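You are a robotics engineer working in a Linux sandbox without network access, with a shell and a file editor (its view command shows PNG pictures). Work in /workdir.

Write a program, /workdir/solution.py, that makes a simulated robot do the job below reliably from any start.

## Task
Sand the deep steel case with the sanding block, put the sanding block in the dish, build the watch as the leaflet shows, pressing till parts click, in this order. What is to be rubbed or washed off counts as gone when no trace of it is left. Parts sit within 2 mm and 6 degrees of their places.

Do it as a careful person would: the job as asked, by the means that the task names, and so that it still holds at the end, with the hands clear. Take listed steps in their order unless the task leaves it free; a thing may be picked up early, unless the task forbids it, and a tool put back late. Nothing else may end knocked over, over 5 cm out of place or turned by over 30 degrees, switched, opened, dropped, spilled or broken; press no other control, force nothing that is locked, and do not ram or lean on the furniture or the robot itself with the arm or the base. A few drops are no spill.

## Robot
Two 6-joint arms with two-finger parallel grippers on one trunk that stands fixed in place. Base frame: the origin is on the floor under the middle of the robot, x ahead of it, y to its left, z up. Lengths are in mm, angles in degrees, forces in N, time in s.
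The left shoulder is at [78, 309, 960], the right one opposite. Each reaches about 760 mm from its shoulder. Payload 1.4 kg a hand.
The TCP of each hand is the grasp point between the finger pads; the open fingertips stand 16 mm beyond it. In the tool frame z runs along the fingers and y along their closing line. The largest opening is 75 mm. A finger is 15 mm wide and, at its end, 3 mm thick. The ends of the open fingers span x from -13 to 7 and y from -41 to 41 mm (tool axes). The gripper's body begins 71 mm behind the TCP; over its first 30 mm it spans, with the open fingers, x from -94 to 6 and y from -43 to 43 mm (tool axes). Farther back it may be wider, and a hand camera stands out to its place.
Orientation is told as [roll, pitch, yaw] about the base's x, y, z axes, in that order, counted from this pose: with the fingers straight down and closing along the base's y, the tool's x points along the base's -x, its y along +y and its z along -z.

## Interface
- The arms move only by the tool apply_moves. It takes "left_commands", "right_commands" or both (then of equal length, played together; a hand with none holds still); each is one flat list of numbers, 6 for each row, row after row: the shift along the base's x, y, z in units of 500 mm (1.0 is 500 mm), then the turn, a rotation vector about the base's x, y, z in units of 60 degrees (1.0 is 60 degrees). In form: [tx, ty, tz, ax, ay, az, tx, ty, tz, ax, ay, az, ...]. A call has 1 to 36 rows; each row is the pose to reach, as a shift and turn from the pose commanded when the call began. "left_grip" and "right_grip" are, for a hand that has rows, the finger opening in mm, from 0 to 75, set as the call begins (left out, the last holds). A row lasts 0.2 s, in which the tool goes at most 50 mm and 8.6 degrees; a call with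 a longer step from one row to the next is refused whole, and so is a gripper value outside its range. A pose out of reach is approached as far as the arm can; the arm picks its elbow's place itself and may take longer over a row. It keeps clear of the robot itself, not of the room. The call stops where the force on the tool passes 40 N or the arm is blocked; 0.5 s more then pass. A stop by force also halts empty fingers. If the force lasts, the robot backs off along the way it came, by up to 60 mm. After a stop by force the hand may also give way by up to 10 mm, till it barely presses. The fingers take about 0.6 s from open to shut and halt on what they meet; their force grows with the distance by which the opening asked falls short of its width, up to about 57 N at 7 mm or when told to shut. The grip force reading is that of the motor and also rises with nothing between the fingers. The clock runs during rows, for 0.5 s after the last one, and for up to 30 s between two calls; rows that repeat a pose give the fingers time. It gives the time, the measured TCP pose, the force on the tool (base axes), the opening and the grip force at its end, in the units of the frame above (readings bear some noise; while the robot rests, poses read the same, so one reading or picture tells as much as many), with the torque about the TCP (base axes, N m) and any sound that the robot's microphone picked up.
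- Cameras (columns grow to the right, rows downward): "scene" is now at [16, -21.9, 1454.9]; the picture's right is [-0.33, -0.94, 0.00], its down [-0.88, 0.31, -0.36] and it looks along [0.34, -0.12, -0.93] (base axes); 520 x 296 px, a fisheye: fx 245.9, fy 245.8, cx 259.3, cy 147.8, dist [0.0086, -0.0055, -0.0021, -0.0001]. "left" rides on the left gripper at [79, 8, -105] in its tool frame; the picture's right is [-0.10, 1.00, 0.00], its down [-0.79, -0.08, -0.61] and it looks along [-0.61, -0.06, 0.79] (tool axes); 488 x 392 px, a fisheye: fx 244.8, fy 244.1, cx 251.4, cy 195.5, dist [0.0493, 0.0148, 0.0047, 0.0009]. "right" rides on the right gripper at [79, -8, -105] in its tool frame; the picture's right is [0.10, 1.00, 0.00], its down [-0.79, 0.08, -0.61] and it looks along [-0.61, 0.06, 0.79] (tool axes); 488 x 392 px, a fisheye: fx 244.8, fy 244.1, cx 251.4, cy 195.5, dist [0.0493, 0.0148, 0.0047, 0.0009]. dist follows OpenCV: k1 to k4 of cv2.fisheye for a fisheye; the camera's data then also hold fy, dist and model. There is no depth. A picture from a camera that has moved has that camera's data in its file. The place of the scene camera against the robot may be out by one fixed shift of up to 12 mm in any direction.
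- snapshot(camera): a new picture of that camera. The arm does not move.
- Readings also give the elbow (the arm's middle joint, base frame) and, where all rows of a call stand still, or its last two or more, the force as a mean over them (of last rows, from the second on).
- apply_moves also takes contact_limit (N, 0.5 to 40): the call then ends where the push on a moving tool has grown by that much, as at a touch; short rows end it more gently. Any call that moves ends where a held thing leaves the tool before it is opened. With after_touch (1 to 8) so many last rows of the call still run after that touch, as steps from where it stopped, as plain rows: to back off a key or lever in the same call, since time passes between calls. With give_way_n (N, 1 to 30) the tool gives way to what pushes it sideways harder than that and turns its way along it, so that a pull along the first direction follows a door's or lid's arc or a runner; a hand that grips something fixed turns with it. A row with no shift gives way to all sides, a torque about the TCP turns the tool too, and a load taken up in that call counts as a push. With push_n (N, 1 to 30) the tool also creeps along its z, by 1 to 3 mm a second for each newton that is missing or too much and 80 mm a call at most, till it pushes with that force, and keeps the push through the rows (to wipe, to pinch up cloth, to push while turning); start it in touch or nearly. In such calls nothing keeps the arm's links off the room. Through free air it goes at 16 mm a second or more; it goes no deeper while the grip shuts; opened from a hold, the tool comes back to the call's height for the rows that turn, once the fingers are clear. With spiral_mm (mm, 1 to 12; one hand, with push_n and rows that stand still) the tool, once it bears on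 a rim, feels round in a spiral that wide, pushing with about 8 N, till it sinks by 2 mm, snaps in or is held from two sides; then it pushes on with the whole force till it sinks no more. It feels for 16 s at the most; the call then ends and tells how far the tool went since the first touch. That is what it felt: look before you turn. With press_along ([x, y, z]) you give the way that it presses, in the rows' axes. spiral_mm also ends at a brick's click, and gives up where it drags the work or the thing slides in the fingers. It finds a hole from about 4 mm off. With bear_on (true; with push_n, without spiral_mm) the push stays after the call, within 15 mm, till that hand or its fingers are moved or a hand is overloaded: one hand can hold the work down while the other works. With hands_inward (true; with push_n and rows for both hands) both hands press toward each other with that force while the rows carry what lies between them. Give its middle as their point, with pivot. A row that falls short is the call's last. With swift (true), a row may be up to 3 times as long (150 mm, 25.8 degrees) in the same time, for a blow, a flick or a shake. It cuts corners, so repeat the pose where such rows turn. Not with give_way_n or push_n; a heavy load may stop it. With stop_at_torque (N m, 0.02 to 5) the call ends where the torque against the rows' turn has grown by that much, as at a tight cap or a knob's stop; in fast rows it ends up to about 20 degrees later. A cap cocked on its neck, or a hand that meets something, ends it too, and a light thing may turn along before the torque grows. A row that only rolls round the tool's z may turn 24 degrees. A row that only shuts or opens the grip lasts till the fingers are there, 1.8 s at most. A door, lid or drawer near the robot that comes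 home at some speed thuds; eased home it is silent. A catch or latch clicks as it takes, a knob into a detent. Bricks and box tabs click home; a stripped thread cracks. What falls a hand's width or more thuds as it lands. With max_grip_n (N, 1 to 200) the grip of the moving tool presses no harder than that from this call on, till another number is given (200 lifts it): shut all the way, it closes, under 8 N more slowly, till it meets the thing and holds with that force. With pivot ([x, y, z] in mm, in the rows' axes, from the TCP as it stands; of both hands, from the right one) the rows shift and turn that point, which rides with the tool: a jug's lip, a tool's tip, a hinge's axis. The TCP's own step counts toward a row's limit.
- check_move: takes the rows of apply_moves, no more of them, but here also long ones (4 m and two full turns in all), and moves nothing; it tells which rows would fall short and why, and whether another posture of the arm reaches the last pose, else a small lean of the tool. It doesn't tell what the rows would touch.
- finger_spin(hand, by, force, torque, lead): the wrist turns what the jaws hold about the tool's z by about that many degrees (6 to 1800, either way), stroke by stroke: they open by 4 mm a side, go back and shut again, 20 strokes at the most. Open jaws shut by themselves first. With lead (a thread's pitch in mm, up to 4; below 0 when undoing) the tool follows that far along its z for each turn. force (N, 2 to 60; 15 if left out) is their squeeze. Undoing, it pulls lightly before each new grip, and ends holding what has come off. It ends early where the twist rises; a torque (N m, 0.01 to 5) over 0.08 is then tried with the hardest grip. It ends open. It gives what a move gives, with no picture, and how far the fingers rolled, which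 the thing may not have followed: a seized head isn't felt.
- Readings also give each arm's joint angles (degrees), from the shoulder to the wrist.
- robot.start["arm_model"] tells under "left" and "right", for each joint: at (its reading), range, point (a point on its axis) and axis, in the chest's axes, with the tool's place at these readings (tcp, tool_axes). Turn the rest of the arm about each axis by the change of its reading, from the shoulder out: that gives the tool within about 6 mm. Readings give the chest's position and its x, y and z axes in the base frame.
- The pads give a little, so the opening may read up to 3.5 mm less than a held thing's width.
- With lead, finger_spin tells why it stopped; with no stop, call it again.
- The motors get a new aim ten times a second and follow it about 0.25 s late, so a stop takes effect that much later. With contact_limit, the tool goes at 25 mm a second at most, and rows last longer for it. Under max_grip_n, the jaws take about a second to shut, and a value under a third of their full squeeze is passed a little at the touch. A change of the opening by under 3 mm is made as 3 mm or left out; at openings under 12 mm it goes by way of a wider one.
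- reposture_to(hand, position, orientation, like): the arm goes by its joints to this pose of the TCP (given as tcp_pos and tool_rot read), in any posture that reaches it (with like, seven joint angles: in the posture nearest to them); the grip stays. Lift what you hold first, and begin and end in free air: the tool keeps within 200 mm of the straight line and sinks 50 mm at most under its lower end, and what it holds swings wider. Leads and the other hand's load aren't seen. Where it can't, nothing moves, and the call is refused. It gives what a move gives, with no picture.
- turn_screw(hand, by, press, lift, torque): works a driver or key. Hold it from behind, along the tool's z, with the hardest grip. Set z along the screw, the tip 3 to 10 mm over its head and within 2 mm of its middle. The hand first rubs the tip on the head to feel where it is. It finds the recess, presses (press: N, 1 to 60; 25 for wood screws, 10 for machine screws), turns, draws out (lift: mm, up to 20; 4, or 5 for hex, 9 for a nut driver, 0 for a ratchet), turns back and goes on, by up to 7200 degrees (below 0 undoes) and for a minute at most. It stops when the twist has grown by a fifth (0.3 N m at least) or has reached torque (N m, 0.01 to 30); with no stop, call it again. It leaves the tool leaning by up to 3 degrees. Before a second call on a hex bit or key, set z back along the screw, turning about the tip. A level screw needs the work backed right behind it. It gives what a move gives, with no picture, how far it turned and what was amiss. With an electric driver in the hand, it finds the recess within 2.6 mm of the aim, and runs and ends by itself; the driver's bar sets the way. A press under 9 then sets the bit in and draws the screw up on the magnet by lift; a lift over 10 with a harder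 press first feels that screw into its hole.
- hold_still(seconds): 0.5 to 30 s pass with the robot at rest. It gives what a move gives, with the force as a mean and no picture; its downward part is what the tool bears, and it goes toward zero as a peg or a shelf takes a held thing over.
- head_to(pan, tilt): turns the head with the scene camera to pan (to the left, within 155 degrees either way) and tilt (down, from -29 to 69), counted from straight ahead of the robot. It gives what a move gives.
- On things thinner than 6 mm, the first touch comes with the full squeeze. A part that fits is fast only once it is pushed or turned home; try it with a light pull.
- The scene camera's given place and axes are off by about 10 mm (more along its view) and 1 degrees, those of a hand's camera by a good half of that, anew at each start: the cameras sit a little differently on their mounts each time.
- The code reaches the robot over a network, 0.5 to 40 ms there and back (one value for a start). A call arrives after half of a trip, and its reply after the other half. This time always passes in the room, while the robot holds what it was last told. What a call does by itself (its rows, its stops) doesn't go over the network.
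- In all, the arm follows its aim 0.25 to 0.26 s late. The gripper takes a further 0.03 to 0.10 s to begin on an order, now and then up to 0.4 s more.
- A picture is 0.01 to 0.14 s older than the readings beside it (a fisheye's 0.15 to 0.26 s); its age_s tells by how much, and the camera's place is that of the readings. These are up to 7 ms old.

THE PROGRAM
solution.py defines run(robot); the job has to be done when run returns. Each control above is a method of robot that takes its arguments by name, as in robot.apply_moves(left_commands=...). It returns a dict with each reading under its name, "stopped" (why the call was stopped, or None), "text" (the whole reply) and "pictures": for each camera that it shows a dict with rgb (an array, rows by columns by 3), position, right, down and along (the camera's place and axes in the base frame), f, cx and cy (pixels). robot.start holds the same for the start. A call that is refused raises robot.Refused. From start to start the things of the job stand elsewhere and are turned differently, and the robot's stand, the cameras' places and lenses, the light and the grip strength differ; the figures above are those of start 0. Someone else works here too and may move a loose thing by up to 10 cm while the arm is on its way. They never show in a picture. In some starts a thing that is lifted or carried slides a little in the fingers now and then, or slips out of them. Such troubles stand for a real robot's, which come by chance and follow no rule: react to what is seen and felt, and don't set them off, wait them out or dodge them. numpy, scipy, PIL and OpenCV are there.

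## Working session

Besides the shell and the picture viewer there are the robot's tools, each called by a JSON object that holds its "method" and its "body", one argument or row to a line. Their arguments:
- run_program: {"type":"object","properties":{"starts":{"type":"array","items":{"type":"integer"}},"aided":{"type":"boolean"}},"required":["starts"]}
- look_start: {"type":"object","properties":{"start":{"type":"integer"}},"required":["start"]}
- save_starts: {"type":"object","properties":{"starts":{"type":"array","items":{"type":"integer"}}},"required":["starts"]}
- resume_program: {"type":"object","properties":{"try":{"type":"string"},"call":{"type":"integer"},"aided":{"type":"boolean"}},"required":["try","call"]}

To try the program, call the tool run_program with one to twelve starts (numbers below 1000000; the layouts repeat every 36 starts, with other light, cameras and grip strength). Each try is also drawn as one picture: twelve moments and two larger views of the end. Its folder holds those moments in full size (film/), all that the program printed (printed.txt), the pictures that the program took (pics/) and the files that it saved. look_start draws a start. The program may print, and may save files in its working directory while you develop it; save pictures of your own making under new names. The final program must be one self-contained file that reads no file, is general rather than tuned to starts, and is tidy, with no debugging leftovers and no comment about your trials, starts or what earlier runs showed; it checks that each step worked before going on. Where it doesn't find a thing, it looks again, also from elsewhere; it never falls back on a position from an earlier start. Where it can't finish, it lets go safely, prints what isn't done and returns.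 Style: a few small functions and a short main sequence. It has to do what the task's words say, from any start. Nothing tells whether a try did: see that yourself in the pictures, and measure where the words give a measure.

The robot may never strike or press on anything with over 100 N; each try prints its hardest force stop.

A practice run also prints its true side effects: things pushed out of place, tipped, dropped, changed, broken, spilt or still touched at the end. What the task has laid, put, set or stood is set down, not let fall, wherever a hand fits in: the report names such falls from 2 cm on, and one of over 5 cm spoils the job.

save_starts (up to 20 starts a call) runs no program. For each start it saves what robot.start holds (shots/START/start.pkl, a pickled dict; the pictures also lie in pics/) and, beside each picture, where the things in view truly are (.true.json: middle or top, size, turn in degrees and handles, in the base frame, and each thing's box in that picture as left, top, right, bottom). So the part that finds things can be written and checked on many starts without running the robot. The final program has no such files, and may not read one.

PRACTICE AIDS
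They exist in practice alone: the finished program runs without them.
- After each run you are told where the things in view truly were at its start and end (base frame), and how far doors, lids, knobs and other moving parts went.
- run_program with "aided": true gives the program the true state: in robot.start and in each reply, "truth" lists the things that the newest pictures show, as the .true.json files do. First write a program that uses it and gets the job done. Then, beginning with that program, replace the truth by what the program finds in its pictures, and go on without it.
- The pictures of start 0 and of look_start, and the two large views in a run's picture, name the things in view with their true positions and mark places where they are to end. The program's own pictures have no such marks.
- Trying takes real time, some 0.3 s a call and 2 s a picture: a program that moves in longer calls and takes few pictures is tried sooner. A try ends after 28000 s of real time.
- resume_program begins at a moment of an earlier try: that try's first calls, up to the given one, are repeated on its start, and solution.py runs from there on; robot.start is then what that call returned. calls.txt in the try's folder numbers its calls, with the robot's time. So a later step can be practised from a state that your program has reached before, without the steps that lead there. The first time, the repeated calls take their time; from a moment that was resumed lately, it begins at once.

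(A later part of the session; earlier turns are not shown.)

```bash
cd /workdir; cat src/40_arm.py src/70_handle.py
```

```text
# ------------------------------------------------------------------ the arms

JOINTS = [0, 1, 3, 4, 5, 6]  # the third reading is no joint on these arms
STIFFNESS = np.array([80, 80, 80, 10, 10, 10.0])  # N m a radian
SAG = np.array([0, -.18, .12, -.39, 0, 0])  # degrees that a joint gives for each mm that a degree lifts the tool
DRIFT = np.diag([.1, .1, .1, .2, .2, .2, .3, .3, .3]) ** 2  # how much an arm's errors may change from look to look
TIP = (0, 0, 17)  # between the fingertips
CRUISE = TABLE + 46  # nothing but the leaflets stands this high


def fingertips(yaw, lean):
    """The tool's pose with its fingertips' lowest corner at the origin; lean points them away from the camera."""
    corner, inset = np.interp(lean, [-8, 8], [-5.5, 6.5]), np.interp(lean, [-25, -8, 8, 30], [-1, -3, 3, 1.5])
    tool = frame(turn([0, -lean, 0]) @ FINGERS_DOWN) @ at(-corner, 0, -17)
    return at(yaw=yaw) @ at(-inset) @ tool


def finger_outline(width):
    """The fingers' outline as the hand camera sees it, in the tool's frame."""
    rows, sight = [], np.array([-.5, 0, .86])
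    lines = (((6.5, 2.62, 16), (6.5, 7.39, -10.86), (0, 1, 0), 12), ((6.5, .3, 16), (6.5, 2.3, 16), (0, 0, 1), 4),
             ((6.5, 7.39, -10.86), (6.65, 15.12, -30), (0, 1, 0), 20), ((6.5, 0, 16), (-5.57, 0, 16), (0, -1, 0), 5),
             ((-5.57, 0, 16), (-30, .68, -12), (0, -1, 0), 20))
    for side in ([1, 1, 1], [1, -1, 1]):
        for start, end, out, count in lines:
            start, end = (np.add(point, [0, width / 2, 0]) * side for point in (start, end))
            rows += [[*(start + share * (end - start)), *(end - start) / norm(end - start), *sight, *-sight,
                      *np.multiply(out, side), *DARK] for share in (np.arange(count) + .5) / count]
    return Thing("fingers", [], [np.array(rows)])


def hand_hulls(width):
    """Corners of the convex pieces of the hand: two for each finger, the body and the camera."""
    tip = [(x, y, 16) for x in (6.5, -5.6) for y in (0, 2.6)]
    middle = [(x, y, -11) for x in (6.5, -30) for y in (0, 7.4)]
    root = [(7, 0, -56), (7, 27, -56), (-60, 0, -40), (-60, 20, -50)]
    fingers = [np.add(piece, [0, width / 2, 0]) * [1, side, 1]
               for side in (1, -1) for piece in (tip + middle, middle + root)]
    body = [(x, y, z) for x in (-94, -45, 8) for y in np.linspace(-1, 1, 3) * max(45, width / 2 + 28) for z in (-60, -100)]
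    camera = [(x, y, z) for x in (65, 101) for y in (-28, 28) for z in (-92, -125)]
    return [*fingers, np.array(body, float), np.array(camera, float)]


class Chain:
    """An arm's kinematics; each method takes any number of poses at once."""

    def __init__(self, model, chest):
        self.home, self.limits = np.array(model["at"])[JOINTS], np.array(model["range"])[JOINTS]
        self.axes = np.array(model["axis"])[JOINTS]
        self.axes /= norm(self.axes, axis=1)[:, None]
        self.points = np.array(model["point"])[JOINTS] + chest
        left, _, right = np.linalg.svd(np.array(model["tool_axes"]).T)
        self.tool = frame(left @ right, np.add(model["tcp"], chest))

    def forward(self, angles):
        """The tool's pose and how it changes with each joint (mm and degrees a degree)."""
        pose = np.broadcast_to(np.eye(4), (*angles.shape[:-1], 4, 4))
        axes, points = [], []
        for k, (axis, point) in enumerate(zip(self.axes, self.points)):
            axes.append(pose[..., :3, :3] @ axis)
            points.append(pose[..., :3, :3] @ point + pose[..., :3, 3])
            cross = np.zeros((4, 4))
            cross[:3, :3], cross[:3, 3] = np.cross(np.eye(3), axis), np.cross(point, axis)
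            angle = np.radians(angles[..., k] - self.home[k])[..., None, None]
            pose = pose @ (np.eye(4) + np.sin(angle) * cross + (1 - np.cos(angle)) * cross @ cross)
        pose = pose @ self.tool
        rates = [np.concatenate([np.radians(np.cross(axis, pose[..., :3, 3] - point)), axis], -1)
                 for axis, point in zip(axes, points)]
        return pose, np.stack(rates, -1)

    def bearing(self, pose):
        return np.degrees(np.arctan2(pose[..., 1, 3] - self.points[0, 1], pose[..., 0, 3] - self.points[0, 0]))

    def solve(self, pose):
        """Joint angles for a pose; far beyond the limits where it is out of reach."""
        swing = self.bearing(pose) - self.bearing(self.tool)
        angles = np.broadcast_to([0, 50, 60, 60, 90, 0.0], (*pose.shape[:-2], 6)).copy()
        angles[..., 0] = wrap(self.home[0] + swing * self.axes[0, 2])
        angles[..., 5] = wrap(self.home[5] + (yaw_of(pose) - yaw_of(self.tool) - swing) * self.axes[5, 2])
        for _ in range(14):
            now, rates = self.forward(angles)
            miss = np.concatenate([pose[..., :3, 3] - now[..., :3, 3], turn_of(pose @ inv(now))], -1)
            step = np.linalg.solve(rates + 1e-9 * np.eye(6), miss[..., None])[..., 0]
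            angles += step * 20 / np.maximum(abs(step).max(-1, keepdims=True), 20)
        return np.where(abs(miss).max(-1, keepdims=True) < .05, angles, 999)

    def room(self, angles):
        """Degrees to the nearest limit, or mm to where the arm is stretched out if that is less."""
        bend = angles[..., 2] - 12
        return np.minimum(np.minimum(angles - self.limits[:, 0], self.limits[:, 1] - angles).min(-1), bend * abs(bend) / 50)


class Arm:
    """One arm. Its joints are read with offsets and its place with a shift; looks at known things tell both."""

    def __init__(self, robot, side):
        self.robot, self.side = robot, side
        self.chain = Chain(robot.start["arm_model"][side], np.array(robot.start["chest position"]))
        self.errors = np.array([0, -2.1, 1.2, .8, 0, 0, 6, 0, -3])
        self.doubt = np.diag([1.5, .7, .7, 2.5, 2.5, 3, 20, 20, 10]) ** 2
        self.balance, self.tied, self.clicks = 1.0, False, 0
        self.adrift = False  # after a stop it is not known just what pose is commanded
        self.lags = []  # by how much the tool trailed its aim when it came down here
        self.shunned = []  # tool poses at which something went wrong
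        self.load = self.held = None  # the thing in the fingers, and its pose in the tool's frame
        self.note(robot.start)
        self.aim = self.read
        self.mount = self.find_mount(robot.start["pictures"][side])

    def find_mount(self, picture):
        """Where the camera truly sits on the hand, from the outline of the fingers."""
        given = inv(self.read) @ camera_pose(picture)
        view, fingers = View(picture, given), finger_outline(self.width)
        return inv(best_of(view.fit(fingers, at(*shift), (4, 4, 4, .5, .5, .5), (16, 12, 8, 5, 3, 2))
                           for shift in (np.zeros(3), *6 * np.eye(3), *-6 * np.eye(3))).pose) @ given

    def note(self, reply):
        self.readings = place, rot, angles = [list(map(float, reply[f"{self.side}_{name}"]))
                                              for name in ("tcp_pos", "tool_rot", "joint angles")]
        self.read = frame(Rotation.from_euler("xyz", rot, degrees=True).as_matrix() @ FINGERS_DOWN, place)
        self.angles = self.chain.solve(self.read)
        if self.angles[0] == 999:
            self.angles = np.array(angles)[JOINTS]
        self.width = reply[self.side + "_grip_width"]
        self.clicks += sum(line.count("snap") for line in reply["text"].splitlines() if line.startswith("heard"))

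    def sag(self, angles):
        return SAG * self.chain.forward(angles)[1][..., 2, :]

    def truly(self, angles, errors):
        """Where the tool truly is at these readings of the joints."""
        pose = self.chain.forward(angles + errors[..., :6] + self.sag(angles))[0]
        pose[..., :3, 3] += errors[..., 6:]
        return pose

    def joints(self, pose):
        """What the joints read when the tool truly is at this pose."""
        angles = self.chain.solve(at(*-self.errors[6:]) @ pose) - self.errors[:6]
        return angles - self.sag(angles - self.sag(angles))

    @property
    def pose(self):
        return self.truly(self.angles, self.errors)

    def look(self):
        self.note(self.robot.hold_still(seconds=.6))  # a picture is older than the readings
        picture = self.robot.snapshot(camera=self.side)["pictures"][self.side]
        view = View(picture, self.pose @ self.mount, self.balance, self.angles)
        for hull in hand_hulls(self.width)[:-1]:
            view.hide(carry(self.pose, hull))
        return view

    def anchor(self, view, seen, known):
        """Learns from the fit of a fixed thing that is seen elsewhere than it is known to be."""
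        trials = self.errors + 1e-2 * np.vstack([np.zeros(9), np.eye(9)])
        gaps = inv(known) @ self.truly(view.angles, trials) @ self.mount @ inv(view.pose) @ seen.pose
        misses = np.c_[gaps[:, :3, 3], turn_of(gaps)]
        rates, noise = (misses[1:] - misses[0]).T * 1e2, inv(seen.certainty)
        noise *= 4 + 150 * np.trace(noise[3:, 3:])
        self.doubt += DRIFT
        gain = self.doubt @ rates.T @ inv(rates @ self.doubt @ rates.T + noise)
        self.errors = self.errors - gain @ misses[0]
        self.doubt -= gain @ rates @ self.doubt
        view.pose = self.truly(view.angles, self.errors) @ self.mount

    def play(self, aims, step=45, opening=None, **options):
        """Commands these poses (as the motors read them) at up to step mm a row; tells whether all were run."""
        if opening is not None:
            options[self.side + "_grip"] = float(np.clip(opening, 0, 75))
        path = []
        for start, end in zip([self.aim, *aims], aims):
            count = int(max(norm(end[:3, 3] - start[:3, 3]) / step, norm(turn_of(end @ inv(start))) / 8)) + 1
            path += [between(start, end, (k + 1) / count) for k in range(count)]
        for first in range(0, len(path), 36):
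            rows = path[first:first + 36]
            options[self.side + "_commands"] = [
                float(number) for aim in rows
                for number in (*(aim[:3, 3] - self.aim[:3, 3]) / 500, *turn_of(aim @ inv(self.aim)) / 60)]
            try:
                reply = self.robot.apply_moves(**options)
            except self.robot.Refused as refusal:
                raise Trouble(f"a move was refused: {refusal}") from None
            self.note(reply)
            stopped = reply["stopped"] or "out of reach" in reply["text"]
            self.aim = self.read if stopped else rows[-1]
            self.adrift |= bool(stopped)
            if self.load and self.width < self.load.width - 6:
                lost, self.load = self.load, None
                lost.pose = levelled(self.pose @ self.held, TABLE)
                raise Trouble(f"the {lost.name} slipped out")
            if stopped:
                return False
        return True

    def insist(self, went_well, pose, what_else):
        if not went_well:
            self.shunned.append(pose)
            raise Trouble(f"the {self.side} arm {what_else}")

    def rise(self, by, step=12, aside=0.0):
        return self.play([at(*by * UP + aside) @ self.aim] * 2, step)

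    def grip(self, opening, sink=0.0, **options):
        """Moving fingers shake the arm loose, so it is told to stay where it is, or to sink by so much."""
        aim = at(z=-sink) @ self.read
        if sink:
            self.play([aim] * 2, 3)
        self.play([aim] * 4, opening=opening, **options)

    def regain(self):
        """Makes the pose that is read the commanded one."""
        place, rot, angles = self.readings
        with suppress(self.robot.Refused):
            self.robot.reposture_to(hand=self.side, position=place, orientation=rot, like=angles)
            self.adrift = False
        self.aim = self.read

    def lowest(self, poses):
        """The height of the lowest point of the fingertips and the load, at these tool poses."""
        points = [TIP, *(carry(self.held, self.load.corners) if self.load else ())]
        return (poses[..., 2, :3] @ np.transpose(points)).min(-1) + poses[..., 2, 3]

    def travel(self, pose, opening=None):
        """Rises over the things on the table and swings by the joints to a pose, or to over it."""
        if self.lowest(self.pose) < CRUISE - 5:
            self.rise(CRUISE - self.lowest(self.pose))
        goal = self.joints(at(z=max(CRUISE - self.lowest(pose), 0)) @ pose)
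        self.insist(self.chain.room(goal) > -8, pose, "can't reach")
        self.doubt += DRIFT * norm(goal - self.angles) / 20
        rows = int(1.6 * norm((goal - self.angles) / [3, 3, 3, 5, 5, 5])) + 2
        shares = np.sin(np.arange(rows + 1) / rows * np.pi / 2) ** 2
        path = self.chain.forward(self.angles + shares[:, None] * (goal - self.angles))[0]
        path[:, 2, 3] += np.interp(shares, [0, 1], self.lowest(path[[0, -1]])) - self.lowest(path)
        self.insist(self.play([*path[1:], path[-1]], opening=opening), pose, "was stopped on its way")
        self.lags = []
        if (self.adrift or norm(self.aim[:3, 3] - self.read[:3, 3]) > 7) and self.chain.room(self.angles) > 3:
            self.regain()

    def park(self):
        pose = at(260, 420 * np.sign(self.chain.points[0, 1]), TABLE + 180) @ fingertips(0, 0)
        if apart(self.pose, pose) > 40:
            self.travel(pose)

    def arrive(self, pose, aside=0.0):
        """Comes down on a pose with all joints moving, and makes up for the lag that they show on the way."""
        angles = self.joints(pose)
        self.insist(self.chain.room(angles) > -8, pose, "can't reach")
        starts = self.joints(np.array([frame(turn([*tilt, 0]) @ pose[:3, :3], pose[:3, 3] + 21 * UP + aside)
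                                       for tilt in disc(4.4, sides=12)]))
        best = np.argmax(np.minimum(abs(starts - angles).min(1), self.chain.room(starts) + 3))
        self.insist(self.chain.room(starts[best]) > -8, pose, "can't reach")
        start, end = self.chain.forward(np.array([starts[best], angles]))[0]
        self.insist(self.play([start] * 2, 8), pose, "was stopped")
        for share in (.35, .65):
            self.play([between(start, end, share)] * 2, 4)
            self.lags.append([*(self.aim - self.read)[:3, 3], *turn_of(self.aim @ inv(self.read))])
        lag = np.mean(self.lags[-6:], 0)
        self.play([frame(turn(lag[3:]) @ end[:3, :3], end[:3, 3] + lag[:3])] * 2, 3)

    def straining(self, angles, force, point, most=np.inf):
        """The aim at which the soft joints, held at these angles, put just this force on a point of the tool.

        The force is scaled down where that aim would lie over most mm away.
        """
        pose, rates = self.chain.forward(angles + self.errors[:6] + self.sag(angles))
        wrench = np.r_[np.degrees(force), np.cross(pose[:3, :3] @ point, force)]
        give = np.degrees(wrench @ rates / 1000 / STIFFNESS)
        return self.chain.forward(angles + give * min(1, most / norm(rates[:3] @ give)))[0]


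# ------------------------------------------------------------------ looking around

OVERVIEW = [(-110, 0, 235), (-85, 70, 235), (-85, -70, 235), (-165, 0, 215), (-130, 105, 215), (-130, -105, 215)]
CLOSE_UP = [(-45, 35, 165), (-45, -35, 165)]
ALONG_LUGS = [(0, 75), (-30, 75), (-45, 100), (-60, 130)]
SURVEY = {"left": [(40, 130), (-70, 190), (-150, 40)], "right": [(-150, -130), (-130, -300), (0, -220)]}


def look_at(bench, point, eyes=OVERVIEW, arms=None):
    """Takes a picture of a point with a hand's camera at one of these offsets from it."""
    camera = np.array([79, 0, -105])
    poses = np.array([frame(fingertips(yaw, lean)[:3, :3], np.add(point, eye)) @ at(*-camera)
                      for eye in eyes for yaw in range(-105, 106, 15) for lean in LEANS])
    x, y, z = ((inv(poses) @ [*point, 1])[:, :3] - camera).T
    astray = ((np.degrees(np.arctan2(-x, z)) - 14) / 6) ** 2 + (np.degrees(np.arctan2(y, z)) / 15) ** 2
    arm, index = cheapest(bench, poses, 75, astray, arms=arms or bench.loaded)
    bench.use(arm)
    arm.travel(poses[index], None if arm.load else 75)
    return bench.look(arm)


def find_holder(bench, arm):
    """Ties an arm's readings to the holder; gives the view that shows it."""
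    middle = (450, 0, TABLE) if bench.holder.pose is None else bench.holder.middle
    for offset in ((0, 0, 0), (90, 0, 0), (20, 90, 0), (20, -90, 0)):
        view = look_at(bench, np.add(middle, offset), arms=[arm])
        if arm.tied:
            return view
    raise Trouble("the holder is not to be seen")


def survey(bench):
    """Looks over the table, with both arms unless one is loaded, and notes where the loose things lie."""
    views = []
    for arm in bench.loaded or bench.arms:
        if not arm.tied:
            views.append(find_holder(bench, arm))
        views += [look_at(bench, carry(bench.holder.pose, (x, y, 0)), arms=[arm]) for x, y in SURVEY[arm.side]]
    for thing in bench.loose:
        if not bench.holding(thing):
            bench.detect(views, thing)


def search(bench, thing, anew=False):
    """Looks for a thing around its last place, then all over the table."""
    last = bench.holder.middle - (100, 0, 0) if thing.pose is None else thing.middle
    if anew:
        thing.pose = None
    for offset in ((0, 0), (-70, 70), (-70, -70), (50, 70), (50, -70)):
        view = look_at(bench, (*last[:2] + offset, TABLE))
        for tray in bench.trays:  # it may have been moved with the tray that it lies on
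            if tray is not thing:
                bench.detect([view], tray)
        if bench.detect([view], thing):
            return
    thing.pose = None
    survey(bench)
    if thing.pose is None:
        raise Trouble(f"the {thing.name} is not to be seen")


# ------------------------------------------------------------------ handling

def persist(step, *arguments, tries=9):
    """Repeats a step that runs into trouble."""
    for _ in range(tries):
        try:
            return step(*arguments)
        except (Trouble, ValueError, cv2.error) as trouble:  # the last two: a picture gave nothing to go by
            print(trouble)
    raise Defeat(f"{tries} tries have failed")


def settle(bench, arm, goal, point, within, below=0.0, aside=0.0):
    """Brings a point of the tool to the pose that goal() wants after a look, within so far along the holder's axes."""
    def miss():
        return carry(arm.pose, point) - carry(goal(), point)

    def near():
        return norm(miss() @ bench.holder.pose[:3, :3] / within) < 1 + attempt / 6

    bias = np.zeros(2)
    for attempt in range(10):
        arm.arrive(at(*-bias, -below) @ goal(), aside)
        bias = np.clip(bias + .4 * miss()[:2], -2, 2)
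        if near() or attempt % 3 == 2:
            bench.look(arm)
            if near():
                return
    arm.insist(False, goal(), "does not get to its place")


def hover(bench, thing, places, extra, then):
    """Brings the best hand over the thing and makes sure of where it lies; gives the arm and its hold."""
    watcher, searched = None, False
    for _ in range(6):
        arm, hold, _ = route(bench, thing, places, extra, then)
        gap = inv(arm.pose) @ thing.pose @ hold
        if arm is watcher and norm(turn_of(gap)) < 12 and apart(arm.pose, thing.pose @ hold) < 20:
            return arm, hold
        bench.use(arm)
        arm.travel(thing.pose @ hold, thing.width + 10)
        watcher = arm
        if not bench.detect([bench.look(arm)], thing) and not searched:
            search(bench, thing)
            watcher, searched = None, True
    raise Trouble(f"the {thing.name} does not stay where it was seen")


def take(bench, thing, places, extra, then):
    """Grips and lifts a thing with a hold that serves for one of the places."""
    if thing.pose is None:
        search(bench, thing)
    arm, hold = hover(bench, thing, places, extra, then)
    settle(bench, arm, lambda: thing.pose @ hold, TIP, (1.8, 1.8, 1.1 + thing.sink / 3))
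    arm.grip(0, thing.sink, max_grip_n=thing.force)
    if abs(arm.width - thing.width) > 3.5:
        arm.shunned.append(arm.pose)
        arm.grip(thing.width + 10)
        search(bench, thing, anew=True)
        raise Trouble(f"the fingers missed the {thing.name}")
    arm.load, arm.held = thing, inv(arm.pose) @ thing.pose
    arm.held[1, 3] -= carry(arm.held, thing.centre)[1]
    arm.rise(20, 6, thing.aside * thing.pose[:3, 0])
    bench.look(arm)


def land(bench, arm, base, place, within, below=0.0):
    """Lowers the load to a place on the base thing, aiming so far below it."""
    def goal():
        return base.pose @ place @ inv(arm.held)

    arm.travel(goal())
    if base not in bench.look(arm).things and base in bench.loose:
        search(bench, base)
        arm.travel(goal())
        bench.look(arm)
    settle(bench, arm, goal, arm.held[:3, 3], within, below, arm.load.aside * (base.pose @ place)[:3, 0])


def let_go(arm):
    thing, arm.load = arm.load, None
    thing.pose = arm.pose @ arm.held
    arm.grip(thing.width + 9)
    arm.rise(8, 4)
    arm.rise(17)


def set_aside(bench, arm, spot):
    land(bench, arm, bench.holder, inv(bench.holder.pose) @ spot, 3.5, 4)
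    let_go(arm)


def fetch(bench, thing, base, places, extra=0.0, then=()):
    """Gets the thing into a hand that reaches one of the places on the base thing; gives the arm and the place."""
    for _ in range(4):
        if not bench.holding(thing):
            take(bench, thing, base.pose @ places, extra, then)
        arm, _, goal = route(bench, thing, base.pose @ places, extra)
        if isinstance(goal, int):
            return arm, places[goal]
        set_aside(bench, arm, goal)
    raise Trouble(f"no hand gets the {thing.name} to the {base.name}")


def lay_down(bench, thing):
    """Lays a thing on a free spot of the table."""
    arm, place = fetch(bench, thing, bench.holder, inv(bench.holder.pose) @ free_spots(bench, thing))
    set_aside(bench, arm, bench.holder.pose @ place)


def reach_seat(bench, part, pads, opening, within, below=0.0):
    """Brings empty fingertips to one of these frames on a part's seat; gives the arm."""
    poses = np.array([bench.case.pose @ part.seat @ pad @ fingertips(0, lean) for pad in pads for lean in LEANS])
    arm, index = cheapest(bench, poses, opening, skip=part)
    bench.use(arm)
    arm.travel(poses[index], opening)
    bench.look(arm)
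    settle(bench, arm, lambda: poses[index], TIP, within, below)
    return arm


def press(bench, part, pads, opening):
    """Presses a part into its seat, harder and harder."""
    arm = reach_seat(bench, part, pads, opening, (1.8, 1.8, 3.5), -.8)
    touch, point = arm.aim, carry(inv(arm.pose) @ bench.case.pose, part.seat[:3, 3])
    for force, step in ((5, 8), (11, 8), (17, 8), (23, 20), (31, 45), (39, 45)):
        free = arm.play([arm.straining(arm.angles, -force * UP, point)] * 2, step)
        if bench.clicks or not free:
            break
    if free:
        arm.play([touch], 10)
    arm.rise(25)


def twist(bench, arm, angle):
    """Turns the hand round the case's axis."""
    axis = arm.aim @ inv(arm.pose) @ bench.case.pose
    arm.play([axis @ at(yaw=share * angle) @ inv(axis) @ arm.aim for share in (.25, .5, .75, 1, 1)])


def pinch(bench, part, yaws, angle=0.0):
    """Closes the fingers lightly round the top of the case, which centres the part on it, and turns it by an angle."""
    arm = reach_seat(bench, part, [at(z=-.5, yaw=yaw) for yaw in yaws], 56, (1.4, 1.4, 2))
    arm.grip(0, max_grip_n=8)
    if angle:
        arm.rise(-2)
        twist(bench, arm, angle)
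    arm.grip(56)
    arm.rise(25)


def sweep(bench, part, yaws):
    """Closes the fingers just over the rim of the case, which pushes in a part that hangs there."""
    arm = reach_seat(bench, part, [at(z=RIM - FLOOR, yaw=yaw) for yaw in yaws], 52, (1.2, 1.2, 1.2))
    for _ in range(4):
        arm.grip(34, max_grip_n=8)
        too_low = arm.width > 38
        arm.grip(52)
        if not too_low:
            break
        arm.rise(1)
    arm.rise(25)


def spin_dial(bench, angle):
    """Turns the dial in the case with the fingertips on its face."""
    arm = reach_seat(bench, bench.dial, turns(at(z=6.4)), 20, (1.5, 1.5, 1.6), -1)
    arm.play([arm.straining(arm.angles, -4 * UP, TIP)] * 2, 4)
    twist(bench, arm, angle)
    arm.play([arm.read])
    arm.rise(25, 6)
```

```bash
cd /workdir; cat src/80_job.py src/50_bench.py
```

```text
# ------------------------------------------------------------------ the job

IN_DISH = turns(at(z=DISH_FLOOR))
FLOOR_MAP = np.dstack([*np.mgrid[-18:18:.5, -18:18:.5], np.full((72, 72), FLOOR)])
QUARTERS = (45, -45, -135, 135)
CROSSWISE = range(-60, -29, 15), range(30, 61, 15)
# The block is tipped, so that the flat of its sole bears on the rim in one quarter: its edges would catch.
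ON_RIM = np.array([turns(at(yaw=angle) @ at(20.3, 0, RIM) @ frame(turn([0, 5, 0])) @ at(-4)) for angle in QUARTERS])


def watch_case(bench, sides=(1, -1)):
    """Measures how the case is turned in the holder, from one of these ends of it; gives the view."""
    place = bench.case.pose[:3, 3]
    view = look_at(bench, place, [(x, side * y, 165) for x, y in ALONG_LUGS for side in sides])
    bench.case.pose = turned_to_lugs(view, bench.case, at(*place, yaw_of(bench.holder.pose)))
    bench.locate_case(view)
    return view


def rust_left(bench):
    """By how many per cent the brownest patch of the case's floor is browner than the floor at large."""
    view = watch_case(bench)
    pixels, eye = view.project(carry(bench.case.pose, FLOOR_MAP)), carry(inv(bench.case.pose), view.pose[:3, 3])
    at_rim = FLOOR_MAP + eye * (RIM - FLOOR) / eye[2]
    shown = view.shows(pixels) & (norm(np.array([FLOOR_MAP, at_rim])[..., :2], axis=3).max(0) < 15)
    if shown.sum() < 1000:
        arm = bench.active
        arm.insist(False, arm.pose, "does not see into the case")
    if view.sample(pixels, view.materials["yellow"])[shown].mean() > .7:
        raise Defeat("the case has left its holder")
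    brown = np.log(view.sample(pixels).clip(1)) @ (100, 0, -100)
    patches = gaussian_filter(brown * shown, 5)[shown] / gaussian_filter(1.0 * shown, 5)[shown]
    return patches.max() - np.median(patches)


def rub(arm, spot, strokes=40, force=8.0, reach=13.0):
    """Strokes the block along its length about the spot where it lies.

    The soft arm drags it by a sideways force, which is corrected by where each stroke ends.
    """
    def aim(side):
        push = spot[:3, :3] @ [side * drags[side], across, -force]
        pose = spot @ at(reach * side) @ inv(arm.held)
        return arm.straining(arm.joints(pose), push, carry(arm.held, (-reach * side, 0, 0)), most=60)

    sole, drags, across = arm.held[:3, 3], {1: .35 * force, -1: .35 * force}, 0.0
    on_rim = arm.play([arm.straining(arm.angles, -force * UP, sole)] * 2, 12)
    spot = frame(spot[:3, :3], carry(arm.pose, sole))
    for side in [1, -1] * (strokes // 2):
        if on_rim:
            free = arm.play([aim(side)] * 2, 35)
            x, y, _ = carry(inv(spot) @ arm.pose, sole)
            on_rim = free and abs(x) < 2 * reach and abs(y) < reach
            drags[side] = np.clip(drags[side] + .05 * (reach - side * x), 1, .7 * force)
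            across -= .04 * y
    arm.play([arm.read] * 2, 20)
    arm.rise(20)
    arm.insist(on_rim, arm.pose, "lost its way on the rim")


def sand_quarter(bench, quarter):
    """Sands one quarter of the case with a hold that leaves the arm some reach to spare."""
    arm = bench.holding(bench.block)
    if arm and carry(inv(arm.held), TIP)[2] < 4:  # the block has slid so far that the fingers would touch the case
        lay_down(bench, bench.block)
    farther = at(x=10) @ ON_RIM
    radial = (ON_RIM[quarter, :, :2, 0] @ polar(1, QUARTERS[quarter])) ** 2
    later = [*bench.case.pose @ farther, bench.dish.pose @ IN_DISH]
    arm, place = fetch(bench, bench.block, bench.case, farther[quarter], radial, later)
    place = at(x=-10) @ place @ at(-carry(inv(arm.held), TIP)[0])
    land(bench, arm, bench.case, place, (2.5, 2.5, 4), 1.5)
    rub(arm, bench.case.pose @ place)


def sand(bench):
    """Sands for one more round than it takes till no rust shows, for its last traces are too faint for the camera."""
    clean = 0
    for _ in range(5):
        for quarter in np.repeat(range(len(QUARTERS)), 2):
            persist(sand_quarter, bench, quarter)
        left = persist(rust_left, bench)
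        clean += left < 6.5
        if clean == 2:
            return
    if left > 13:
        raise Defeat("the rust does not come off")


def clear_dish(bench):
    """Lays a strap that is in the way on the bare table."""
    if bench.dish.pose is None:
        search(bench, bench.dish)
    for strap in [strap for strap in bench.straps if strap.pose is not None]:
        points = carry(inv(bench.dish.pose) @ strap.pose, strap.edges[:, :3])
        if bench.holding(strap) or (norm(points[:, :2], axis=1) < 36).any():
            lay_down(bench, strap)


def block_in_dish(bench):
    view = look_at(bench, bench.dish.middle)
    return bench.detect([view], bench.block) and apart(bench.block.pose, bench.dish.pose) < 20


def put_block_away(bench):
    if bench.dish.pose is None:
        search(bench, bench.dish)
    if bench.holding(bench.block) or not block_in_dish(bench):
        arm, place = fetch(bench, bench.block, bench.dish, IN_DISH)
        land(bench, arm, bench.dish, place, 3.5, 4)
        let_go(arm)
        if not block_in_dish(bench):
            raise Trouble("the block is not in the dish")


def at_seat(bench, part):
    return part.pose is not None and not bench.holding(part) and apart(part.pose, bench.case.pose @ part.seat) < 8


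def lay_on_case(bench, part, places, within, extra=0.0):
    """Lets a part go just over one of these places on the case."""
    arm, place = fetch(bench, part, bench.case, at(z=part.drop) @ places, extra)
    land(bench, arm, bench.case, place, within)
    let_go(arm)
    part.pose = bench.case.pose @ at(z=-part.drop) @ place
    bench.look(arm)


def seen_seated(bench, part):
    return any(part in look_at(bench, part.middle, [eye]).things and bench.seated(part, part.pose) for eye in CLOSE_UP)


def drop_in(bench, part, places):
    """The ring and the dial lie loose on the floor of the case."""
    if not at_seat(bench, part):
        lay_on_case(bench, part, places, (.9, .9, 2.5))
    for yaws in (*CROSSWISE, None):
        if seen_seated(bench, part):
            return
        if yaws and at_seat(bench, part):
            sweep(bench, part, yaws)
    search(bench, part, anew=True)
    raise Trouble(f"the {part.name} is not in its seat")


def fit_ring(bench):
    drop_in(bench, bench.ring, turns(bench.ring.seat))
    bench.fitted(bench.ring)


def fit_dial(bench):
    """Twelve o'clock goes toward the lugs, however the case is turned."""
    dial = bench.dial
    if not bench.holding(dial):
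        watch_case(bench)
    drop_in(bench, dial, dial.seat[None])
    watch_case(bench)
    askew = yaw_of(inv(bench.case.pose) @ dial.pose)
    if abs(askew) > 3.2:
        spin_dial(bench, -askew)
        raise Trouble("the dial was askew")
    bench.fitted(dial)


def click_in(bench, part, pad_sets, opening):
    """Presses a part that lies at its seat till it clicks; tells whether it did, else notes where it lies."""
    for pads in pad_sets:
        if not bench.clicks and at_seat(bench, part):
            press(bench, part, pads, opening)
    if not bench.clicks:
        bench.detect([look_at(bench, bench.case.middle)], part)
        return False
    bench.fitted(part)
    return True


def fit_cover(bench, part, height, opening):
    """The glass and the bezel are not gripped again on the case, which would lift it, but nudged to its middle."""
    if not at_seat(bench, part):
        lay_on_case(bench, part, turns(part.seat), (.8, .8, 1.6))
    if not click_in(bench, part, [turns(at(z=height), 15)], opening):
        for yaws in CROSSWISE:
            if at_seat(bench, part):
                pinch(bench, part, yaws)
        raise Trouble(f"the {part.name} did not click")


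def straighten(bench, side):
    """Turns the case by its bezel till the lugs at this end point along the bar that is to bear the strap."""
    for _ in range(4):
        watch_case(bench, [side])
        askew = yaw_of(inv(bench.holder.pose) @ bench.case.pose)
        if abs(askew) < 2.7:
            return
        pinch(bench, bench.bezel, range(0, 360, 15), -askew)


def strap_pads(rise):
    """One fingertip goes on the strap; the other, higher by rise, goes on the glass and keeps the case from tipping."""
    slope = frame(turn([0, np.degrees(np.arcsin(rise / 40.6)), 0]))
    return [at(9, 0, 5.3, swing) @ slope @ at(-20.3, yaw=yaw) for swing in range(-12, 13, 6) for yaw in (90, -90)]


def fit_strap(bench, strap):
    if not bench.holding(strap):
        straighten(bench, np.sign(strap.seat[1, 3]))
    rolls = np.array([0, 7, -7, 14, -14])
    if not bench.clicks:
        places = strap.seat @ np.array([frame(turn([roll, 0, 0])) for roll in rolls])
        lay_on_case(bench, strap, places, (.45, 1, 2.5), abs(rolls) / 2)
    if not click_in(bench, strap, [strap_pads(11), strap_pads(12.5)], 38):
        raise Trouble(f"the {strap.name} did not click")


def finish(bench, arm):
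    """Sets down what the hand still holds, if need be right where it is, and takes the hand away."""
    try:
        if arm.load:
            persist(lay_down, bench, arm.load, tries=3)
    except Defeat:
        if arm.load:
            arm.play([at(z=TABLE - arm.lowest(arm.pose)) @ arm.aim], 5, contact_limit=10)
            let_go(arm)
    arm.park()


def run(robot):
    bench = Bench(robot)
    steps = [("finding the things", survey),
             ("clearing the dish", clear_dish),
             ("sanding the case", sand),
             ("putting the block in the dish", put_block_away),
             ("fitting the ring", fit_ring),
             ("fitting the dial", fit_dial),
             ("fitting the glass", fit_cover, bench.glass, 5, 8),
             ("fitting the bezel", fit_cover, bench.bezel, 6.8, 39),
             ("fitting the buckle strap", fit_strap, bench.buckle),
             ("fitting the tail strap", fit_strap, bench.tail),
             ("making sure that the block is still in the dish", put_block_away)]
    for number, (_, step, *arguments) in enumerate(steps):
        try:
            persist(step, bench, *arguments)
        except Defeat as failure:
            print(f"{failure}; not done: {', '.join(name for name, *_ in steps[number:])}")
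            break
    for arm in bench.arms:
        try:
            persist(finish, bench, arm, tries=3)
        except Defeat as failure:
            print(f"{failure}; not done: taking the {arm.side} hand away")


# ------------------------------------------------------------------ what lies where

FOUND = .45  # the score from which a thing counts as seen


class Bench:
    """The arms, the things and the bare places of the table."""

    def __init__(self, robot):
        self.arms = [Arm(robot, side) for side in ("left", "right")]
        self.holder, self.case, self.block = make_holder(), make_case(), make_block()
        self.board, self.rest, self.dish = self.trays = make_trays()
        self.ring, self.dial, self.glass, self.bezel = self.round_parts = make_round_parts()
        self.buckle, self.tail = self.straps = make_straps()
        self.parts = [self.block, self.tail, self.buckle, self.dial, self.ring, self.bezel, self.glass]  # not yet fitted
        self.things = [make_shelf(), self.holder, self.case, *self.loose]
        self.bare = np.zeros(GRID.shape[:2], np.uint8)
        self.active = None

    @property
    def loose(self):
        return [*self.trays, *self.parts]

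    @property
    def loaded(self):
        return [arm for arm in self.arms if arm.load]

    @property
    def clicks(self):
        return sum(arm.clicks for arm in self.arms)

    def fitted(self, part):
        self.parts.remove(part)
        for arm in self.arms:
            arm.clicks = 0

    def use(self, arm):
        if arm is not self.active:
            self.arms[arm is self.arms[0]].park()
            self.active = arm

    def holding(self, thing):
        return next((arm for arm in self.arms if arm.load is thing), None)

    def others(self, thing):
        return [other for other in self.things if other is not thing and other.pose is not None]

    def look(self, arm):
        """Takes a picture and sets by it the arm's errors, its load, the things nearby and the bare places."""
        view = arm.look()
        if not arm.tied:
            arm.balance = view.balance = colour_balance(view)
        if arm.load:
            arm.load.pose = arm.pose @ arm.held
        self.tie(arm, view)
        if arm.load:
            self.watch_load(view, arm)
        if self.holder in view.things:
            self.locate_case(view)
        for thing in self.loose:
            if thing.pose is not None and thing is not arm.load and norm(thing.middle - arm.pose[:3, 3]) < 150:
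                self.detect([view], thing, anywhere=False)
        if arm.tied:
            points = level(TABLE)
            bare = (view.sharpness(points) > .1) & (view.sample(view.project(points), view.materials["table"]) > .5)
            self.bare |= cv2.morphologyEx(bare.astype(np.uint8), cv2.MORPH_OPEN, np.ones((4, 4)))
        return view

    def tie(self, arm, view):
        """The holder is fixed, level and square to the table: it shows how the arm's readings are off."""
        def fit(guess):
            return view.fit(holder, guess, (10, 10, 10, 3, 3, 3), (14, 8, 5, 3, 2, 2), self.others(holder))

        holder = self.holder
        seen = fit(holder.pose) if arm.tied else best_of(fit(guess.pose) for guess in likely_poses(view, holder, TABLE))
        if .5 < seen.quality < .88:  # its long edges may fit though it lies farther along
            shifted = best_of(fit(seen.pose @ at(y=along)) for along in (-12, 12))
            seen = shifted if shifted.quality > seen.quality + .04 else seen
        if seen.quality < .62 or view.shows(view.project(carry(seen.pose, holder.edges[:, :3]))).mean() < .55:
            return
        if holder.pose is None:
            holder.pose = at(*seen.pose[:2, 3], TABLE, 15 * round(yaw_of(seen.pose) / 15))
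            self.case.pose = holder.pose @ at(z=CASE_FOOT)
        arm.anchor(view, seen, holder.pose)
        arm.tied = True
        view.things.append(holder)

    def locate_case(self, view):
        """The case has some play between the holder's pins."""
        case = self.case
        if apart(view.pose, case.pose) < 170:
            quality, pose, _ = view.fit(case, case.pose, (1.5, 1.5, .1, .1, .1, .1), (4, 3, 2, 2), self.others(case))
            if quality > .6 and apart(pose, self.holder.pose) < 3:
                case.pose = at(*.6 * (pose - case.pose)[:2, 3]) @ case.pose

    def seated(self, part, pose):
        gap = (inv(self.case.pose @ part.seat) @ pose)[:3, 3]
        return norm(gap[:2]) < 3 and abs(gap[2]) < 2

    def match(self, view, thing, guess, spread):
        """Fits a loose thing near a guess; the quality also tells how well it is seen and how its colours agree."""
        others = self.others(thing)
        guess = view.vote(thing, guess, others)
        if thing is self.dial:
            guess = turned_to_twelve(view, guess)
        quality, pose, _ = view.fit(thing, guess, spread, (4, 3, 2, 2), others)
        core = carry(pose, (thing.edges[:, :3] + thing.centre) / 2)
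        if thing in self.parts and any(other.covers(core).mean() > .7 for other in others if other in self.parts):
            return Fit(0.0, pose)
        shown = np.clip(view.sharpness(carry(pose, thing.edges[:, :3])) / .8, 0, 1).mean()
        colours = .5 + likeness(view, thing, pose) / 2 if thing.looks else np.sqrt(quality)
        return Fit(quality * shown ** .3 * colours, pose)

    def fit(self, view, thing, guess, ground):
        """The same where it can rest: in its seat or on the ground, a map of heights."""
        if thing in self.trays:
            if np.mean(ground[cells(carry(guess, thing.edges[:, :3]))] > 0) > .3:
                return Fit(0.0, guess)
            return self.match(view, thing, guess, (6, 6, 4, 1.5, 1.5, 5))
        if thing.seat is not None and apart(self.case.pose @ thing.seat, guess) < 6:
            seat = self.case.pose @ thing.seat
            fit = self.match(view, thing, levelled(guess, seat[2, 3]), (3, 3, .3, .5, .5, 3))
            if fit.quality > FOUND and self.seated(thing, fit.pose):
                return fit
        on, beside = (resting(thing, guess, heights) for heights in (ground, cv2.erode(ground, np.ones((5, 5)))))
        height = .5 if self.board in view.things and on[2, 3] > TABLE + 10 and thing in self.round_parts else 1.5
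        return best_of(self.match(view, thing, rest, (6, 6, height, 1, 1, 5) if tilt_of(rest) < 1 else (6, 6, 3, 4, 4, 5))
                       for rest in [on, beside][:1 + (abs(on - beside).max() > .1)]
                       if abs(carry(rest, thing.centre) - carry(guess, thing.centre))[2] < 11)

    def detect(self, views, thing, anywhere=True):
        """Looks for a thing in these views, at its last place or anywhere around; tells whether it shows."""
        above = self.loose[self.loose.index(thing):] + [arm.load for arm in self.arms]
        ground = height_map([other for other in self.others(thing) if other not in above])
        guesses = [(view, fit) for view in views for z in thing.levels * anywhere
                   for fit in likely_poses(view, thing, TABLE + z)
                   if thing.pose is None or apart(fit.pose, thing.pose) < 230]
        guesses = [(view, fit.pose) for view, fit in sorted(guesses, key=lambda guess: -guess[1].quality)[:24]]
        guesses = [(view, thing.pose) for view in views if thing.pose is not None] + guesses
        fits = [(view, self.fit(view, thing, guess, ground)) for view, guess in guesses]
        fits += [(view, glass_on_table(view)) for view in views if thing is self.glass]
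        best, seen_in = Fit(FOUND, None), None
        for view, (quality, pose, _) in fits:
            if quality and thing.pose is not None and unmoved(pose, thing.pose):
                quality += .1
            if quality > best.quality:
                best, seen_in = Fit(quality, pose), view
        if seen_in:
            thing.pose = best.pose
            seen_in.things.append(thing)
        return bool(seen_in)

    def watch_load(self, view, arm):
        """Measures how the thing sits in the fingers, where it may have slid."""
        thing = arm.load
        thing.pose = arm.pose @ arm.held
        others = self.others(thing)
        still = view.fit(thing, thing.pose, (.8, .8, .8, 1, 1, 1.5), (2, 2, 2), others)
        slid = view.fit(thing, view.vote(thing, thing.pose, others), (2, 2, 2.5, 5, 5, 2), (5, 3, 2, 2), others)
        faint = thing is self.glass and apart(thing.pose, self.case.pose) < 40  # the case's rim looks much like it
        quality, pose, _ = slid if slid.quality > max(still.quality + (.3 if faint else .08), .5) else still
        if quality > .3:
            thing.pose, arm.held = pose, inv(arm.pose) @ pose

    def heights(self, skip):
        """Two maps of heights over the table: of the known things, and of what else may stand there."""
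        hidden = (self.bare == 0) & (height_map(self.others(None)) == 0)
        depth = CELL * cv2.distanceTransform(hidden.astype(np.uint8), cv2.DIST_L2, 5).clip(0, 200)
        behind = np.inf if self.holder.pose is None else self.holder.pose[0, 3] + 60
        unknown = np.clip(2.3 * (depth - 3), 0, np.where(GRID[..., 0] > behind, 270, 26))
        return height_map(self.others(skip)), unknown
```

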